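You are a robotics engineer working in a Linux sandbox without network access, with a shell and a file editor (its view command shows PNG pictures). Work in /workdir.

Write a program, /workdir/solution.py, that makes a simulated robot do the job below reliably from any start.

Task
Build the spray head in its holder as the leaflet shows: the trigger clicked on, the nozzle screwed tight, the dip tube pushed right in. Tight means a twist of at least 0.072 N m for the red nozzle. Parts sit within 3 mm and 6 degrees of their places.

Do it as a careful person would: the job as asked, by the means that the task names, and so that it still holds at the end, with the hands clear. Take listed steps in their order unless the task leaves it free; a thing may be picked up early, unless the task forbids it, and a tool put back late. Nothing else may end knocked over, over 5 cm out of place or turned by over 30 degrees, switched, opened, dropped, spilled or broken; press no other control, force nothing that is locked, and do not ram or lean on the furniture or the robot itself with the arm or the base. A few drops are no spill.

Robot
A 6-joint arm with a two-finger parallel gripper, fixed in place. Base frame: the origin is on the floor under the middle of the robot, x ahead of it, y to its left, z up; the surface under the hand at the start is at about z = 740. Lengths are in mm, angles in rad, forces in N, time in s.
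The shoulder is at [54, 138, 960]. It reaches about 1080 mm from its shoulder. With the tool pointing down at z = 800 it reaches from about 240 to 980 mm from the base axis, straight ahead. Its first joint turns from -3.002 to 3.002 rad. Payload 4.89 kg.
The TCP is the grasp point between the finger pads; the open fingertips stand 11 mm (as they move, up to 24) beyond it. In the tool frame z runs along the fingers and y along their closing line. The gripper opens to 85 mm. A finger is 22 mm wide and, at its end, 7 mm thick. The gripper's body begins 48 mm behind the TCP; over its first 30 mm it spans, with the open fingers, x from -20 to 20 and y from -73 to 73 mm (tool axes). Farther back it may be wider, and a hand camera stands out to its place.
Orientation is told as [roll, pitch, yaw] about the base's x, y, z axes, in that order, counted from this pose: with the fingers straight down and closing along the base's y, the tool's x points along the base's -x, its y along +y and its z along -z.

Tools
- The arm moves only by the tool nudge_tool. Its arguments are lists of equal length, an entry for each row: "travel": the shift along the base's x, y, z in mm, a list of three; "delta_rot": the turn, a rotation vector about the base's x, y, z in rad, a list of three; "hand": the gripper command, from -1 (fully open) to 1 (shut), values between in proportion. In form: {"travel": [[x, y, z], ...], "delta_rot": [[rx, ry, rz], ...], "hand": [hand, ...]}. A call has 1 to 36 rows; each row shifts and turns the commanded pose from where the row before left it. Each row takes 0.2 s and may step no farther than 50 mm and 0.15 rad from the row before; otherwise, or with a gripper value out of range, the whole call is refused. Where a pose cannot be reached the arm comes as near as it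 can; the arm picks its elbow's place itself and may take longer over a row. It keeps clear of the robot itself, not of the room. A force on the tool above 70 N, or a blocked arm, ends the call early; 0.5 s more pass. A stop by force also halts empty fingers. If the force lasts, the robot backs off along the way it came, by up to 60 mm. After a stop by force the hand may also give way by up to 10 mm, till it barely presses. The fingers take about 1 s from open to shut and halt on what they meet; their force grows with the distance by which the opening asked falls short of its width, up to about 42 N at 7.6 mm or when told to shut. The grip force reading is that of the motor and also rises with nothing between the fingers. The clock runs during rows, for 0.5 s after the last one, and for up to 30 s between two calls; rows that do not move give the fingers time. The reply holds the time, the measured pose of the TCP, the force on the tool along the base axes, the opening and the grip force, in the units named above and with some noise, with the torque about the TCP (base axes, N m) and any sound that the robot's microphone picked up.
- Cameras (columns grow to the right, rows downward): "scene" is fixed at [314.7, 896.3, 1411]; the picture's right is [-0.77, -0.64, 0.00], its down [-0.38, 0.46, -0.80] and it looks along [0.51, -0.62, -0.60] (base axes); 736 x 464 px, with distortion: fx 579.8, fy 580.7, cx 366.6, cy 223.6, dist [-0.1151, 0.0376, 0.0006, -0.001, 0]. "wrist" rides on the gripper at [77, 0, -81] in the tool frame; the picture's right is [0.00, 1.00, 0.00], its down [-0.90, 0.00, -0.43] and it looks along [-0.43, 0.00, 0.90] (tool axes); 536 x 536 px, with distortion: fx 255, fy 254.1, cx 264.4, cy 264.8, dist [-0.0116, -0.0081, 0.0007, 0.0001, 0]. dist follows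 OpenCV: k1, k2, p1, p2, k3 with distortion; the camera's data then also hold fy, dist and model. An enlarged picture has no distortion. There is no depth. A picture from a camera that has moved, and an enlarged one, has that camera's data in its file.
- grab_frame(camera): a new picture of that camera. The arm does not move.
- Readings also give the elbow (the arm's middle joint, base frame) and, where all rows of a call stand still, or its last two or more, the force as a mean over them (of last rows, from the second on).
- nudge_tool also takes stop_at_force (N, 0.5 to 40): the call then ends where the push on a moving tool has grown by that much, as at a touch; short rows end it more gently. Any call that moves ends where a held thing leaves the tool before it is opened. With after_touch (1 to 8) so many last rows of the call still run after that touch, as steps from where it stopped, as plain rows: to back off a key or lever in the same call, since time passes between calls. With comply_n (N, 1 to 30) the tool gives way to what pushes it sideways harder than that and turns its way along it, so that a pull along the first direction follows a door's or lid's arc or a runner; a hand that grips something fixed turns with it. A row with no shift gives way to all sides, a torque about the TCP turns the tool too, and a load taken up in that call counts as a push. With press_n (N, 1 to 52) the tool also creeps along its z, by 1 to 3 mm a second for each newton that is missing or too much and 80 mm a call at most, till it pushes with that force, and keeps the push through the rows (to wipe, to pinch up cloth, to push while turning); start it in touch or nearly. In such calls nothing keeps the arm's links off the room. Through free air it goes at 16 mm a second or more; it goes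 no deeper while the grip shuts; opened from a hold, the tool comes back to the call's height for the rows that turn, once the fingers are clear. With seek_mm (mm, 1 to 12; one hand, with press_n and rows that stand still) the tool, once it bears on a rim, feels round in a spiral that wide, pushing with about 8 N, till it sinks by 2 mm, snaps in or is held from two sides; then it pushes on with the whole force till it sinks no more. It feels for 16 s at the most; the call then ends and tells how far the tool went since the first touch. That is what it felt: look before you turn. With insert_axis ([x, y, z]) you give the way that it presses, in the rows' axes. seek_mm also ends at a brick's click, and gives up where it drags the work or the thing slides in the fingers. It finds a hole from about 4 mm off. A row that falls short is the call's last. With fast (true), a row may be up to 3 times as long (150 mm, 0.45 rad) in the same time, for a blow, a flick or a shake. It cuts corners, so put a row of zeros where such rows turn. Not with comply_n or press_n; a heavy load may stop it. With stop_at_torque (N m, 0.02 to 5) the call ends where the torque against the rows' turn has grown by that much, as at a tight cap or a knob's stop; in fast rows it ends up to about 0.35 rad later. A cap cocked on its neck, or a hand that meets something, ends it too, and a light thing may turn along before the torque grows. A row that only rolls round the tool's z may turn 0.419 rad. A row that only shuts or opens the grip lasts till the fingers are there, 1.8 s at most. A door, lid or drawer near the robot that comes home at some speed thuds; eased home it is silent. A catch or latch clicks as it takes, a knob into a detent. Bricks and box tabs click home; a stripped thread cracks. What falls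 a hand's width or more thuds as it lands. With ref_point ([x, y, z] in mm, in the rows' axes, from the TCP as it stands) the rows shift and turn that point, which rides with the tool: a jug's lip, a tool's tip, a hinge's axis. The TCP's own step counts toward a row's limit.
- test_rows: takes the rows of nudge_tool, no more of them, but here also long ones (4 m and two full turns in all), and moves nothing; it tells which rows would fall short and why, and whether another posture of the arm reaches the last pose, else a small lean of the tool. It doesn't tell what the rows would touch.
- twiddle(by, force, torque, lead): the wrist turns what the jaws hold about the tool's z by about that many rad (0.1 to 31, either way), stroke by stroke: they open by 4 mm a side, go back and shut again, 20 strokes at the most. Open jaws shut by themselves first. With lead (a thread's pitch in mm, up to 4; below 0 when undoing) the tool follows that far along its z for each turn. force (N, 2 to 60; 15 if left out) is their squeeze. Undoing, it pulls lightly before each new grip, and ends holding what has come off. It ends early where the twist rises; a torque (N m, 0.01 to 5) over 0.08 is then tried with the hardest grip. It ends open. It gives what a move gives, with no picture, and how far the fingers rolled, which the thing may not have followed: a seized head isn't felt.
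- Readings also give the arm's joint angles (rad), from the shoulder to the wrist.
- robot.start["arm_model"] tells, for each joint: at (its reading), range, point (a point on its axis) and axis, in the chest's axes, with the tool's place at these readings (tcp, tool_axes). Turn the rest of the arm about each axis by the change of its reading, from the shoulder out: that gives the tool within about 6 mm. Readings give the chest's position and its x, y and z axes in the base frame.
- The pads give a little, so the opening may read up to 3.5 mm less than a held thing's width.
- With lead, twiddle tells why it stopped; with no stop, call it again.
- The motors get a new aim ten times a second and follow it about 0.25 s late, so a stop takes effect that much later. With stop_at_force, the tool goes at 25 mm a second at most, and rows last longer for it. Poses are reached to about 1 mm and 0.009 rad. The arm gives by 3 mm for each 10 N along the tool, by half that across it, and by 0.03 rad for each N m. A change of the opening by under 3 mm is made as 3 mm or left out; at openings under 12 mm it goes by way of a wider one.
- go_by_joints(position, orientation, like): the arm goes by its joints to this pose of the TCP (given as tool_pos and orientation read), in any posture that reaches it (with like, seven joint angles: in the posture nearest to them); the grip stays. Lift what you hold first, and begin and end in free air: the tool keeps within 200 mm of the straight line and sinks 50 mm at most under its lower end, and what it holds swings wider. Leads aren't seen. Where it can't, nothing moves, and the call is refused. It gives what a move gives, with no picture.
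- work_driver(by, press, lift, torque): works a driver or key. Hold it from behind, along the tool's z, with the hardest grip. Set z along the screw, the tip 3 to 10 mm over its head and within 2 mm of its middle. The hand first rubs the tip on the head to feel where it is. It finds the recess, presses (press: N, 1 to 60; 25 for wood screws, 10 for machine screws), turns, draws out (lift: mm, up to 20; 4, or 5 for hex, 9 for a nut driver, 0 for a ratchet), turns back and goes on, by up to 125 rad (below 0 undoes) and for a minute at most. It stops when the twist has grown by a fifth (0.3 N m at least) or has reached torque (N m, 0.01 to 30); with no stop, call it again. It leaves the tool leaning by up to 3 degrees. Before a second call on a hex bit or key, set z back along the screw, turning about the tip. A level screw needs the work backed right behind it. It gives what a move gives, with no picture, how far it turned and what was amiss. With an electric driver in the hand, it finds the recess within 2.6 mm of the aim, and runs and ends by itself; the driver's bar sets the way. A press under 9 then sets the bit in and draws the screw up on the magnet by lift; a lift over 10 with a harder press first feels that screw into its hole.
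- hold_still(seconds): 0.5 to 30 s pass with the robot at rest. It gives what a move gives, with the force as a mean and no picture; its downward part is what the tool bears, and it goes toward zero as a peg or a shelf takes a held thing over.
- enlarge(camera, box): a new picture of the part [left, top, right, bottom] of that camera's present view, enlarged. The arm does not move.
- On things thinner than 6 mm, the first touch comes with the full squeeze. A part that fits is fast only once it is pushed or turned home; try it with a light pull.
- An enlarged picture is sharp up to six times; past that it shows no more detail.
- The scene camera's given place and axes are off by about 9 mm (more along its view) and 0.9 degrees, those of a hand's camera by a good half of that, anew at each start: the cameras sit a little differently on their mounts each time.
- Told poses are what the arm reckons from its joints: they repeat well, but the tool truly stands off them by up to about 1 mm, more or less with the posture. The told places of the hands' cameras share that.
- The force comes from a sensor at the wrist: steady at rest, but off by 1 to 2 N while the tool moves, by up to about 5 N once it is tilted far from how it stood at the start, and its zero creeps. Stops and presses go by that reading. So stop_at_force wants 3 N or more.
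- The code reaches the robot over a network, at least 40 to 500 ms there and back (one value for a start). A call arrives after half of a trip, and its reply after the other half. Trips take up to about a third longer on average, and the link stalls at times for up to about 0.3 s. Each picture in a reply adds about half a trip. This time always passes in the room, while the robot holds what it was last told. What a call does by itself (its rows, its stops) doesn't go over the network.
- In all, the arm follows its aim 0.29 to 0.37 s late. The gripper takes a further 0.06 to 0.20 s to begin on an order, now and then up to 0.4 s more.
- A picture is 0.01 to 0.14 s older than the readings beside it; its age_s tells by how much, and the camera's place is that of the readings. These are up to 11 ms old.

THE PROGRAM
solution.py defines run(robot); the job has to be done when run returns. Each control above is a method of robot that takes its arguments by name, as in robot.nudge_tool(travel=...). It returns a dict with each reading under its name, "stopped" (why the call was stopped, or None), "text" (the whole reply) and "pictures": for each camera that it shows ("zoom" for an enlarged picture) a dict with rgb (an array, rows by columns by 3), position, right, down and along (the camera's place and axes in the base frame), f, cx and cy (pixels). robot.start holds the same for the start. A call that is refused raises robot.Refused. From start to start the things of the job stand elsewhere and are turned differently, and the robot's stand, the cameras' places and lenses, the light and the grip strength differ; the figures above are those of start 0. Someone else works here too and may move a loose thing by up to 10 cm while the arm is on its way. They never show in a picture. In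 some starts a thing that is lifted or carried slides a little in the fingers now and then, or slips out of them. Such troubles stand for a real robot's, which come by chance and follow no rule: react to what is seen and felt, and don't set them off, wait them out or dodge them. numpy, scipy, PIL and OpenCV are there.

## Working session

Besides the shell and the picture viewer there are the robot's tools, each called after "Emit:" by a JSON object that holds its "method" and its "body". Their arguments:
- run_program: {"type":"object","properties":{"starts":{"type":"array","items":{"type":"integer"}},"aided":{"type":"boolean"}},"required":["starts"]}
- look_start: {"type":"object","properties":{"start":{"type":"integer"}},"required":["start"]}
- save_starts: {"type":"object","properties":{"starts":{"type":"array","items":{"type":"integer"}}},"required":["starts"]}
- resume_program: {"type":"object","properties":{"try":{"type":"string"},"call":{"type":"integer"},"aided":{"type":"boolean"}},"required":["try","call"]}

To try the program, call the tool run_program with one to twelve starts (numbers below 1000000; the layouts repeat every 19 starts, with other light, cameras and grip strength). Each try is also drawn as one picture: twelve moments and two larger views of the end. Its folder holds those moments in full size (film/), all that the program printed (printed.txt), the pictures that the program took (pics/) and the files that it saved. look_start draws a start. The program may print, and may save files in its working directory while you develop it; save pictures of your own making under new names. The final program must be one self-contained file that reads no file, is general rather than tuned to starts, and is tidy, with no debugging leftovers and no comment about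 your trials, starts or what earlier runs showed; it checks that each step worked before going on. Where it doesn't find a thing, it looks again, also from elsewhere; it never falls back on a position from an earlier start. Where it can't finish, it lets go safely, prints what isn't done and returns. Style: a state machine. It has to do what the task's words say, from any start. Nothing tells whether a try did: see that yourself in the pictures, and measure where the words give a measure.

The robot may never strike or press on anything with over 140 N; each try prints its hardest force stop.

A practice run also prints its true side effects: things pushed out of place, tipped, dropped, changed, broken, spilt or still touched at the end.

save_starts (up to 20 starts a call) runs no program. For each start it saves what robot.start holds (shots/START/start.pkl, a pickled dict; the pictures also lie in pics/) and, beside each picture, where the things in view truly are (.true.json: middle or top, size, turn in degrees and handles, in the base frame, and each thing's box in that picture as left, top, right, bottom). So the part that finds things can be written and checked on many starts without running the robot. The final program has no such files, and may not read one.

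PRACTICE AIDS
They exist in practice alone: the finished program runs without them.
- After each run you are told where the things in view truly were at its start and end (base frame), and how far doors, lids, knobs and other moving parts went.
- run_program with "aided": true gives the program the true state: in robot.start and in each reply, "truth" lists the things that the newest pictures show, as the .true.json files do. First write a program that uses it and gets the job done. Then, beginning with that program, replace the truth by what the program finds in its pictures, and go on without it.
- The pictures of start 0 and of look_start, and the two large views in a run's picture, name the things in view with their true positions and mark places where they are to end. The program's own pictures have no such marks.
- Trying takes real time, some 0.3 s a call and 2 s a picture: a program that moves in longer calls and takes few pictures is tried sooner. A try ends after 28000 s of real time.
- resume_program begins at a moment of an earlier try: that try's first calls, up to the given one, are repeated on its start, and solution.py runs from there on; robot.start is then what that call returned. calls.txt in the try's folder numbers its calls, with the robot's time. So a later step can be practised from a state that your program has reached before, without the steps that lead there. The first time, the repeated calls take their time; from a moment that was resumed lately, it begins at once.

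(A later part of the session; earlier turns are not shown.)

```bash
cd /workdir && ls && cat src/a_geom.py
```

```text
dev
mont.py
pics
runs
shots
solution.py
src
start0
"""Builds the spray head in its holder, step by step as the leaflet shows.

Parts are found by colour and then located by fitting their outlines to enlarged
pictures of the wrist camera. A state machine (Job) picks, fits and checks one
part after the other. Lengths are in mm, poses are 4 x 4 matrices in the base frame.
"""
from collections import namedtuple

import cv2
import numpy as np
from numpy.linalg import inv, norm
from scipy.spatial import ConvexHull
from scipy.spatial.transform import Rotation

UP = np.array([0.0, 0.0, 1.0])
TABLE_Z = 740.0
BOARD_Z = TABLE_Z + 8.7


class Setback(Exception):
    """A step did not go as planned; the state machine looks again and retries."""


# ---------------------------------------------------------------- geometry

def shift(*offset):
    T = np.eye(4)
    T[:3, 3] = offset
    return T


def turn(*rotvec):
    T = np.eye(4)
    T[:3, :3] = cv2.Rodrigues(np.array(rotvec, float))[0]
    return T


def apply(T, points):
    return np.asarray(points, float) @ T[:3, :3].T + T[:3, 3]


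def rotvec(T):
    return Rotation.from_matrix(T[:3, :3]).as_rotvec()


def unit(v):
    return v / norm(v, axis=-1, keepdims=True)


def wrap(angle):
    return (angle + np.pi) % (2 * np.pi) - np.pi


def heading(v):
    return np.arctan2(v[1], v[0])


def angle_between(a, b):
    return np.arccos(np.clip(unit(a) @ unit(b), -1, 1))


def placed(point, yaw=0.0, pitch=0.0):
    return shift(*point) @ turn(0, 0, yaw) @ turn(0, pitch, 0)


def hand_at(point, yaw=0.0, lean=0.0):
    """Hand pose. The camera looks along yaw; with lean > 0 the fingers point that way too."""
    return placed(point, yaw, np.pi - lean)


# ---------------------------------------------------------------- shapes

def block(x, y, z, bevel=0.0):
    """Corner points of a box, with rounded edges if bevel is given."""
    rounding = unit(np.array([(1, 0, 0), (0, 1, 0), (0, 0, 1), (1, 1, 0), (1, 0, 1), (0, 1, 1.0)])) - 1
    return np.unique([np.array([cx, cy, cz]) + bevel * r * (sx, sy, sz)
                      for sx, cx in zip((-1, 1), sorted(x))
                      for sy, cy in zip((-1, 1), sorted(y))
                      for sz, cz in zip((-1, 1), sorted(z)) for r in rounding], axis=0)


def lathe(profile, frame=np.eye(4), sides=40):
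    """Points of a round solid about the frame's z, from (radius, height) pairs."""
    a = np.arange(sides) * 2 * np.pi / sides
    return apply(frame, np.concatenate([np.c_[r * np.cos(a), r * np.sin(a), 0 * a + z] for r, z in profile]))


def prism(outline, y):
    return np.array([(x, side, z) for x, z in outline for side in y], float)


class Shape:
    """A union of convex solids, with rings (the rims of bores) drawn on it."""

    def __init__(self, solids, rings=()):
        edges, self.planes, skin = [], [], []
        for points in solids:
            hull = ConvexHull(points)
            normals = hull.equations[:, :3]
            for face, (corners, neighbours) in enumerate(zip(hull.simplices, hull.neighbors)):
                for k, other in enumerate(neighbours):
                    if other > face and normals[face] @ normals[other] < 0.99999:
                        edges.append((points[corners[k - 1]], points[corners[k - 2]], normals[face], normals[other]))
            self.planes.append(np.unique(hull.equations.round(4), axis=0))
            skin += [self._cover(points[corners]) for corners in hull.simplices]
        for radius, frame in rings:
            ring = lathe([(radius, 0)], frame)
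            edges += [(a, b, frame[:3, 2], frame[:3, 2]) for a, b in zip(ring, np.roll(ring, 1, 0))]
        self.a, self.b, self.left, self.right = np.array(edges).transpose(1, 0, 2)
        fold = (self.left * self.right).sum(1)
        self.sharp = (fold < np.cos(np.radians(38))) | (fold > 0.999999)
        self.solids = solids
        self.corners = np.concatenate(solids)
        self.middle = (self.corners.min(0) + self.corners.max(0)) / 2
        self.radius = norm(self.corners - self.middle, axis=1).max()
        skin = np.concatenate(skin)
        cell = max(1.5, self.radius / 40)
        self.skin = skin[np.unique(np.round(skin / cell), axis=0, return_index=True)[1]]

    @staticmethod
    def _cover(triangle):
        n = int(min(40, norm(triangle - np.roll(triangle, 1, 0), axis=1).max() / 2 + 1))
        i, j = np.triu_indices(n + 1)
        return np.c_[i, j - i, n - j] @ triangle / n

    def hides(self, points, eye, margin=-0.12):
        """Which of the points this shape hides from the eye (all in the shape's frame)."""
        hidden = np.zeros(len(points), bool)
        for planes in self.planes:
            rate = (eye - points) @ planes[:, :3].T
            meet = (margin - points @ planes[:, :3].T - planes[:, 3]) / np.where(rate == 0, 1e-12, rate)
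            hidden |= np.where(rate < 0, meet, 0).max(1, initial=0) < np.where(rate >= 0, meet, 1).min(1, initial=1)
        return hidden

    def edges(self, eye, step):
        """Points, step apart, on the edges seen from the eye, and the edges' directions."""
        left = ((eye - self.a) * self.left).sum(1) > 0
        right = ((eye - self.a) * self.right).sum(1) > 0
        shown = (left != right) | (left & right & self.sharp)
        a, along = self.a[shown], (self.b - self.a)[shown]
        length = norm(np.cross(along, unit(eye - a)), axis=1)
        ends = np.cumsum(length)
        marks = np.arange(step / 2, length.sum(), step)
        k = np.searchsorted(ends, marks)
        points = a[k] + along[k] * (1 - (ends[k] - marks) / length[k])[:, None]
        seen = ~self.hides(points, eye)
        return points[seen], unit(along[k])[seen]


def mirrored(points):
    return [points, points * (1, -1, 1)]


def tip_reach(width):
    """How far the fingertips stand beyond the TCP at this opening."""
    return np.sqrt(57.15 ** 2 - (width / 2 - 6.1) ** 2) - 33.3


def pads(width):
    tip, arc = tip_reach(width), np.linspace(0, np.pi / 2, 7)
    outline = [(side * (6.1 + 4.9 * np.cos(a)), tip - 4.9 + 4.9 * np.sin(a)) for side in (-1, 1) for a in arc]
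    outline += [(-11, tip - 37.4), (11, tip - 37.4)]
    half = width / 2
    return Shape(mirrored(prism(outline, (half, half + 1.56))) + mirrored(prism(outline, (half + 1.56, half + 6.55))))


# Places in the pump body's frame: z runs up the barrel, x toward the collar.
BARREL_TOP = shift(0, 0, 72)
CYLINDER_TOP = shift(24, 0, 44)
COLLAR = shift(42, 0, 16.5) @ turn(0, np.pi / 2, 0)
SOCKET = COLLAR @ shift(0, 0, 20)
BODY_IN_HOLDER = shift(-77, 0, 24)

SHAPES = {
    "holder": Shape(
        [block((-105, 105), (-40, 40), (0, 8), 1.3), block((-98.8, -7), (-26.2, 26.2), (5, 24), 1.3),
         block((-98.8, -91.5), (-18.2, 18.2), (22, 34), 1), block((70, 80), (-12, 12), (6, 37.5))]
        + mirrored(block((-91.5, -43), (12.5, 18.2), (22, 34), 1))
        + mirrored(block((-32.7, -12.4), (17.1, 22.1), (22, 34), 1))
        + mirrored(block((-12.4, -7), (8, 22.1), (22, 34), 1))
        + mirrored(prism([(12, 36), (12, 45.8), (8, 45.8), (3.5, 40.5), (3.5, 36)], (70, 80))[:, [1, 0, 2]])),
    "body": Shape(
        [lathe([(7.5, 43), (7.5, 72)]), lathe([(10.8, -27), (10.8, 0)], CYLINDER_TOP),
         block((-14, 42), (-12, 12), (0, 18), 2), lathe([(16.45, 0), (16.45, 22)], COLLAR),
         np.r_[block((-14, 8.2), (-12, 12), (2, 35), 1.5), block((-10.2, 8.2), (-12, 12), (35, 44.3), 1.5)]],
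        [(5.25, BARREL_TOP), (8.9, CYLINDER_TOP)]),
    "spring": Shape([lathe([(5.6, 0), (5.6, 13.6)])]),
    "piston": Shape([lathe([(7.6, 0), (7.6, 18)]), lathe([(4, 17), (4, 22.6), (3, 23.6)])]),
    "trigger": Shape(
        mirrored(block((-18.5, 1), (8, 11.6), (0, 13.2), 0.7))
        + [block((0, 3), (-11.55, 11.55), (2, 17.3), 0.7),
           prism([(1, 17.2), (27.7, 17.6), (28.1, 12.3), (1, 12)], (-7.5, 7.5)),
           prism([(27.7, 17.6), (45.6, 22.4), (47.3, 17.4), (28.1, 12.3)], (-7.5, 7.5)),
           prism([(45.6, 22.4), (60.1, 30), (60.5, 26.4), (47.3, 17.4)], (-7.5, 7.5))]),
    "pin": Shape([lathe([(3.2, 0), (4, 0.9), (4, 19.1), (3.2, 20)])]),
    "nozzle": Shape([lathe([(10.5, 0), (10.5, 19.2), (9, 22)])]),
    "tube": Shape([lathe([(3, 0), (3, 130)]), lathe([(4, 127), (6.45, 131), (6.45, 150), (5.2, 152)])]),
}
```

```bash
cd /workdir && cat src/b_fit.py src/d_arm.py dev/rec.py dev/e4.py
```

```text
# ---------------------------------------------------------------- pictures and outline fitting

CAMERA_ON_HAND = shift(77, 0, -80.6) @ turn(0, -np.arcsin(0.4302), 0) @ turn(0, 0, np.pi / 2)
Fit = namedtuple("Fit", "pose support")


def camera_pose(picture):
    u, _, vt = np.linalg.svd(np.array([picture["right"], picture["down"], picture["along"]]).T)
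    T = shift(*picture["position"])
    T[:3, :3] = u @ vt
    return T


class View:
    """An enlarged picture of the wrist camera, which sits at mount in the hand's frame."""

    def __init__(self, picture, mount, hand=None):
        self.picture, self.mount = picture, mount
        self.hand = camera_pose(picture) @ inv(CAMERA_ON_HAND) if hand is None else hand
        self.camera = self.hand @ mount
        self.eye = self.camera[:3, 3]
        self.rgb = np.asarray(picture["rgb"])
        self.f, self.centre = picture["f"], np.array([picture["cx"], picture["cy"]])
        self.size = np.array(self.rgb.shape[1::-1])
        self.tones = cv2.GaussianBlur(np.sqrt(self.rgb.astype(np.float32) + 4), (0, 0), 0.9)
        self.blockers = []

    def from_hand(self):
        """The same picture, with the hand's frame in place of the base frame."""
        return View(self.picture, self.mount, np.eye(4))

    def project(self, points):
        q = (np.asarray(points) - self.eye) @ self.camera[:3, :3]
        return self.centre + self.f * q[..., :2] / np.maximum(q[..., 2:], 1)

    def shows(self, pixels, border=3):
        return ((pixels > border) & (pixels < self.size - 1 - border)).all(-1)

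    def on_level(self, pixels, z):
        """The points at height z that these pixels show."""
        flat = (np.asarray(pixels, float) - self.centre) / self.f
        rays = flat @ self.camera[:3, :2].T + self.camera[:3, 2]
        return self.eye + rays * (z - self.eye[2]) / rays[..., 2:]

    def scale(self, point):
        """Pixels per mm at a point."""
        return self.f / ((point - self.eye) @ self.camera[:3, 2])

    def edges(self, shape, pose, count):
        """About count visible edge points of a shape: places, pixels and normals in the picture."""
        eye = apply(inv(pose), self.eye)
        points, along = shape.edges(eye, max(14 * shape.radius / count, 3 / self.scale(apply(pose, shape.middle))))
        points, along = apply(pose, points), along @ pose[:3, :3].T
        pixels = self.project(points)
        keep = self.shows(pixels)
        for other, where in self.blockers:
            keep[keep] = ~other.hides(apply(inv(where), points[keep]), apply(inv(where), self.eye), 0.15)
        normals = unit(self.project(points + 0.01 * along) - pixels + 1e-9)[:, ::-1] * (1, -1)
        return points[keep], pixels[keep], normals[keep]

    def edge_strength(self, blur):
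        """Saturated edge strength for each of eight directions, spread over blur pixels."""
        smooth = cv2.GaussianBlur(self.tones, (0, 0), max(0.5, blur / 2))
        gx, gy = (cv2.Sobel(smooth, -1, *order, scale=max(1, blur / 2) / 4) for order in ((1, 0), (0, 1)))
        xx, xy, yy = (gx * gx).sum(2), (gx * gy).sum(2), (gy * gy).sum(2)
        maps = []
        for a in np.arange(8) * np.pi / 8:
            c, s = np.float32([np.cos(a), np.sin(a)])
            across, lengthwise = c * c * xx + 2 * c * s * xy + s * s * yy, s * s * xx - 2 * c * s * xy + c * c * yy
            g = np.sqrt(np.maximum(across - 2 * lengthwise, 0))
            maps.append(cv2.GaussianBlur(g / (g + 0.35), (0, 0), max(0.5, blur / 3)))
        return np.array(maps)

    def nearest_edges(self, pixels, normals, reach):
        """For each pixel: the offset along its normal to the likeliest edge, and that edge's weight."""
        steps = np.arange(-reach - 1.5, reach + 1.6, 0.5)
        profile = 0
        for side in (-1.5, 0, 1.5):
            line = (pixels + side * normals[:, ::-1] * (1, -1))[:, None] + steps[:, None] * normals[:, None]
            profile = profile + cv2.remap(self.tones, line.astype(np.float32), None, cv2.INTER_CUBIC,
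                                          borderMode=cv2.BORDER_REPLICATE) / 3
        slope = norm(profile[:, 2:] - profile[:, :-2], axis=2)
        before, here, after, steps = slope[:, :-2], slope[:, 1:-1], slope[:, 2:], steps[2:-2]
        peak = (here >= before) & (here > after)
        best = np.where(peak, np.minimum(here, 0.8) * np.exp(-0.5 * (steps / (0.6 * reach)) ** 2), 0).argmax(1)
        before, here, after, peak = (m[np.arange(len(best)), best] for m in (before, here, after, peak))
        offset = steps[best] + peak * 0.25 * (before - after) / np.minimum(before - 2 * here + after, -1e-6)
        return offset, peak * np.clip((here - 0.07) / 0.25, 0, 1)


def nudged(pose, pivot, change):
    return shift(*(pivot + change[:3])) @ turn(*change[3:]) @ shift(*-pivot) @ pose


def pixel_motion(view, points, pivot):
    """How the pixels of points move with each of the six pose changes: (n, 2, 6)."""
    moves = [np.broadcast_to(axis, points.shape) for axis in np.eye(3)]
    moves += [np.cross(axis, points - pivot) for axis in np.eye(3)]
    return np.stack([view.project(points + 1e-3 * m) - view.project(points) for m in moves], -1) * 1e3


def search(shots, pose, spread, rounds=3):
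    """The pose, within about spread (three shifts, three turns), whose edges match the pictures best."""
    spread, random = np.array(spread, float), np.random.default_rng(0)
    for _ in range(rounds):
        pivot = apply(pose, shots[0][1].middle)
        changes = np.r_[np.zeros((1, 6)), random.uniform(-1, 1, (3000, 6)) * spread]
        scores = np.zeros(len(changes))
        for view, shape in shots:
            points, pixels, normals = view.edges(shape, pose, 160)
            if len(points) == 0:
                continue
            maps = view.edge_strength(np.clip(spread[:3].max() * view.scale(pivot) / 6, 1, 10))
            bins = np.round(np.arctan2(normals[:, 1], normals[:, 0]) * 8 / np.pi).astype(int) % 8
            moved = np.round(pixels[..., None] + pixel_motion(view, points, pivot) @ changes.T).astype(int)
            u, v = moved[:, 0].clip(0, view.size[0] - 1), moved[:, 1].clip(0, view.size[1] - 1)
            scores += maps[bins[:, None], v, u].sum(0)
        pose = nudged(pose, pivot, changes[scores.argmax()])
        spread = spread * 0.4
    return pose


def refine(shots, pose, spread, reaches=(7, 5, 3, 2.5), count=450):
    """Least-squares fit of the edges, held to the first pose by spread; support is the share that match."""
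    stiffness = np.diag(1 / np.maximum(spread, 1e-5) ** 2) * 30
    total, support = np.zeros(6), 0.0
    for reach in reaches:
        pivot, rows = apply(pose, shots[0][1].middle), []
        for view, shape in shots:
            points, pixels, normals = view.edges(shape, pose, count)
            if len(points):
                slopes = (pixel_motion(view, points, pivot) * normals[..., None]).sum(1)
                rows.append(np.c_[(slopes, *view.nearest_edges(pixels, normals, reach))])
        if not rows:
            return Fit(pose, 0.0)
        rows = np.concatenate(rows)
        slopes, offsets, weights, change = rows[:, :6], rows[:, 6], rows[:, 7], np.zeros(6)
        for width in np.array([0.8, 0.5, 0.4, 0.3, 0.3, 0.3]) * reach:
            robust = weights / (1 + ((offsets - slopes @ change) / width) ** 2)
            change = np.linalg.solve(slopes.T * robust @ slopes + stiffness,
                                     slopes.T * robust @ offsets - stiffness @ total)
        pose, total = nudged(pose, pivot, change), total + change
        support = np.mean(np.minimum(2 * weights, 1) * (abs(offsets - slopes @ change) < 1.5))
    return Fit(pose, support)


def locate(shots, pose, spread):
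    """Search, then refine. shots are (view, shape) pairs that share the pose."""
    return refine(shots, search(shots, pose, spread), np.array(spread, float))


# ---------------------------------------------------------------- the arm

def hand_command(width):
    return float(np.clip(1 - width / 42.6, -1, 1))


def posture(hand):
    """Base angle, stretch (shoulder to wrist) and wrist roll that give a hand pose."""
    axis = hand[:3, 2]
    wrist = hand[:3, 3] - 242.2 * axis - (60, 0, 960)
    base = heading(wrist) - np.arcsin(134 / max(norm(wrist[:2]), 135))
    side = np.array([-np.sin(base), np.cos(base), 0])
    knuckle = unit(np.cross(side, axis))
    level = np.cross(axis, knuckle)
    roll = np.arctan2(np.cross(level, hand[:3, 1]) @ axis, level @ hand[:3, 1])
    return base, norm(wrist + 99.7 * knuckle - 134 * side), roll


def reachable(hand, roll_limit=2.98):
    base, stretch, roll = posture(hand)
    sideways = hand[:3, 2] @ (-np.sin(base), np.cos(base), 0)
    return 270 < stretch < 810 and abs(roll) < roll_limit and abs(sideways) < 0.88


def split(hand):
    """A hand's orientation as a swing of its axis from straight down and a yaw inside the wrist's range."""
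    axis = hand[:3, 2]
    swing = np.cross(-UP, axis)
    swing *= angle_between(-UP, axis) / max(norm(swing), 1e-9)
    base, _, roll = posture(hand)
    yaw = heading(-(turn(*-swing) @ hand)[:3, 0])
    return np.r_[hand[:3, 3], swing, base - roll + wrap(yaw - base + roll)]


def between(start, goal, step, turn_step=0.13):
    """Poses from start (left out) to goal, along a straight line."""
    a, b = split(start), split(goal)
    n = int(np.ceil(max(norm(b[:3] - a[:3]) / step, (norm(b[3:6] - a[3:6]) + abs(b[6] - a[6])) / turn_step, 1)))
    return [shift(*s[:3]) @ turn(*s[3:6]) @ hand_at((0, 0, 0), s[6]) for s in np.linspace(a, b, n + 1)[1:]]


class Arm:
    """Moves in absolute poses, the grip, and the wrist camera."""

    def __init__(self, robot):
        self.robot = robot
        self.reading = robot.start
        self.aim = self.pose
        self.command = hand_command(self.width)
        self.mount = CAMERA_ON_HAND

    @property
    def pose(self):
        T = shift(*self.reading["tool_pos"])
        T[:3, :3] = Rotation.from_euler("xyz", self.reading["orientation"]).as_matrix()
        return T @ hand_at((0, 0, 0))

    @property
    def width(self):
        return self.reading["width"]

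    @property
    def force(self):
        return np.array(self.reading["wrist_force"])

    def follow(self, poses, **options):
        """Runs through the poses, one a row. Returns why the arm stopped early, or None."""
        for first in range(0, len(poses), 36):
            part = [self.aim] + poses[first:first + 36]
            self.reading = self.robot.nudge_tool(
                travel=[(b - a)[:3, 3].tolist() for a, b in zip(part, part[1:])],
                delta_rot=[rotvec(b @ inv(a)).tolist() for a, b in zip(part, part[1:])],
                hand=[self.command] * (len(part) - 1), **options)
            if self.reading["stopped"]:
                self.aim = self.pose
                return self.reading["stopped"]
            self.aim = part[-1]
        return None

    def move(self, *goals, step=40.0):
        """Moves through free air, and makes sure that the hand got there."""
        poses = [self.aim]
        for goal in goals:
            poses += between(poses[-1], goal, step)
        stopped = self.follow(poses[1:] + [poses[-1]])
        if stopped or norm((self.pose - goals[-1])[:3, 3]) > 4:
            self.aim = self.pose
            raise Setback(f"a move fell short ({stopped})")

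    def feel(self, goal, force, step=1.0):
        """Moves slowly until the goal or a touch. Returns whether it touched."""
        return self.follow(between(self.aim, goal, step), stop_at_force=force) is not None

    def set_grip(self, width):
        self.command = hand_command(width)
        self.follow([self.aim])

    def look(self, point, radius):
        """An enlarged picture of a ball round a point."""
        q = apply(inv(self.pose @ self.mount), point)
        lens = self.robot.start["pictures"]["wrist"]
        size = np.array(lens["rgb"].shape[1::-1])
        half = np.clip(lens["f"] * radius * norm(q) / q[2] ** 2, size.min() / 12, size.min() / 2)
        middle = np.clip(lens["f"] * q[:2] / q[2] + (lens["cx"], lens["cy"]), half, size - half)
        box = [int(round(edge)) for edge in (*(middle - half), *(middle + half))]
        return View(self.robot.enlarge(camera="wrist", box=box)["pictures"]["zoom"], self.mount)


# ---- development wrapper (not part of the final program)
import pickle as _pickle, time as _time
class _Rec:
    def __init__(s,robot):
        s._r=robot; s.start=robot.start; s.Refused=robot.Refused; s.log=[('start',{},s._plain(robot.start))]; s.n=0
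    def _plain(s,r):
        d={k:v for k,v in r.items() if k!='pictures'}
        d['pictures']={c:dict(p) for c,p in r['pictures'].items()}
        return d
    def __getattr__(s,name):
        def call(**k):
            r=getattr(s._r,name)(**k); s.n+=1
            s.log.append((name,k,s._plain(r)))
            return r
        return call
    def note(s,tag,**k): s.log.append(('note',dict(tag=tag,**k),None))
    def save(s):
        import cv2
        for _,_,r in s.log:
            for p in (r or {}).get('pictures',{}).values(): p['rgb']=None if _ !='start' and False else p['rgb']
        _pickle.dump(s.log,open('log.pkl','wb'))

def find_board(picture):
    X,Y=np.mgrid[150:1200:5,-500:1100:5]
    q=apply(inv(camera_pose(picture)),np.c_[X.ravel(),Y.ravel(),np.full(X.size,BOARD_Z)])
    K=np.array([[picture['f'],0,picture['cx']],[0,picture['fy'],picture['cy']],[0,0,1]])
    uv=cv2.projectPoints(q,np.zeros(3),np.zeros(3),K,np.array(picture['dist']))[0].reshape(*X.shape,2).astype(np.float32)
    o=cv2.remap(picture['rgb'],uv,None,cv2.INTER_LINEAR);seen=o.any(2)
    l=np.log(cv2.GaussianBlur(o,(0,0),1)+8.);b=l[...,2]-l[...,0]
    m=np.where(seen,np.clip((b-np.median(b[seen])-0.25)*10,-1,1),0)
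    s=cv2.blur(m,(124,54));i=np.unravel_index(s.argmax(),s.shape)
    return np.array([X[i],Y[i],BOARD_Z]),s.max()

def run(robot):
    robot=_Rec(robot); arm=Arm(robot)
    c,s=find_board(robot.start['pictures']['scene']);print(c,s)
    def vp(P,d):
        for tilt in np.radians(np.arange(6,60,3)):
            for yaw in (0,0.3,0.6):
                lean=max(0,tilt-0.3);off=tilt-lean
                H=hand_at((0,0,0),yaw,lean);H[:3,3]=P-apply(H,np.array([77,0,-80.6])+d*np.array([-np.sin(off),0,np.cos(off)]))
                if reachable(H): return H
    first=True
    for dx,dy in [(-100,-240),(90,-240),(90,0),(-100,0),(-100,240),(90,240)]:
        P=c+[dx,dy,0];H=vp(P,320);arm.move(H)
        print(np.round(posture(arm.pose),3),arm.reading['joint angles'])
        robot.note('tile');arm.look(P,150)
        if dy==0 and dx<0:
            for w in (70,30):
                arm.set_grip(w);robot.note('finger',w=arm.width);arm.look(apply(arm.pose,(5,0,5)),w/2+22)
            arm.set_grip(85.2)
            robot.note('scene');q=apply(inv(camera_pose(robot.start['pictures']['scene'])),apply(arm.pose,(0,0,-90)));u=366+580*q[0]/q[2];v=224+580*q[1]/q[2]
            if 0<u<736 and 0<v<464: robot.enlarge(camera='scene',box=[int(max(0,u-200)),int(max(0,v-150)),int(min(736,u+200)),int(min(464,v+150))])
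    robot.save()
```

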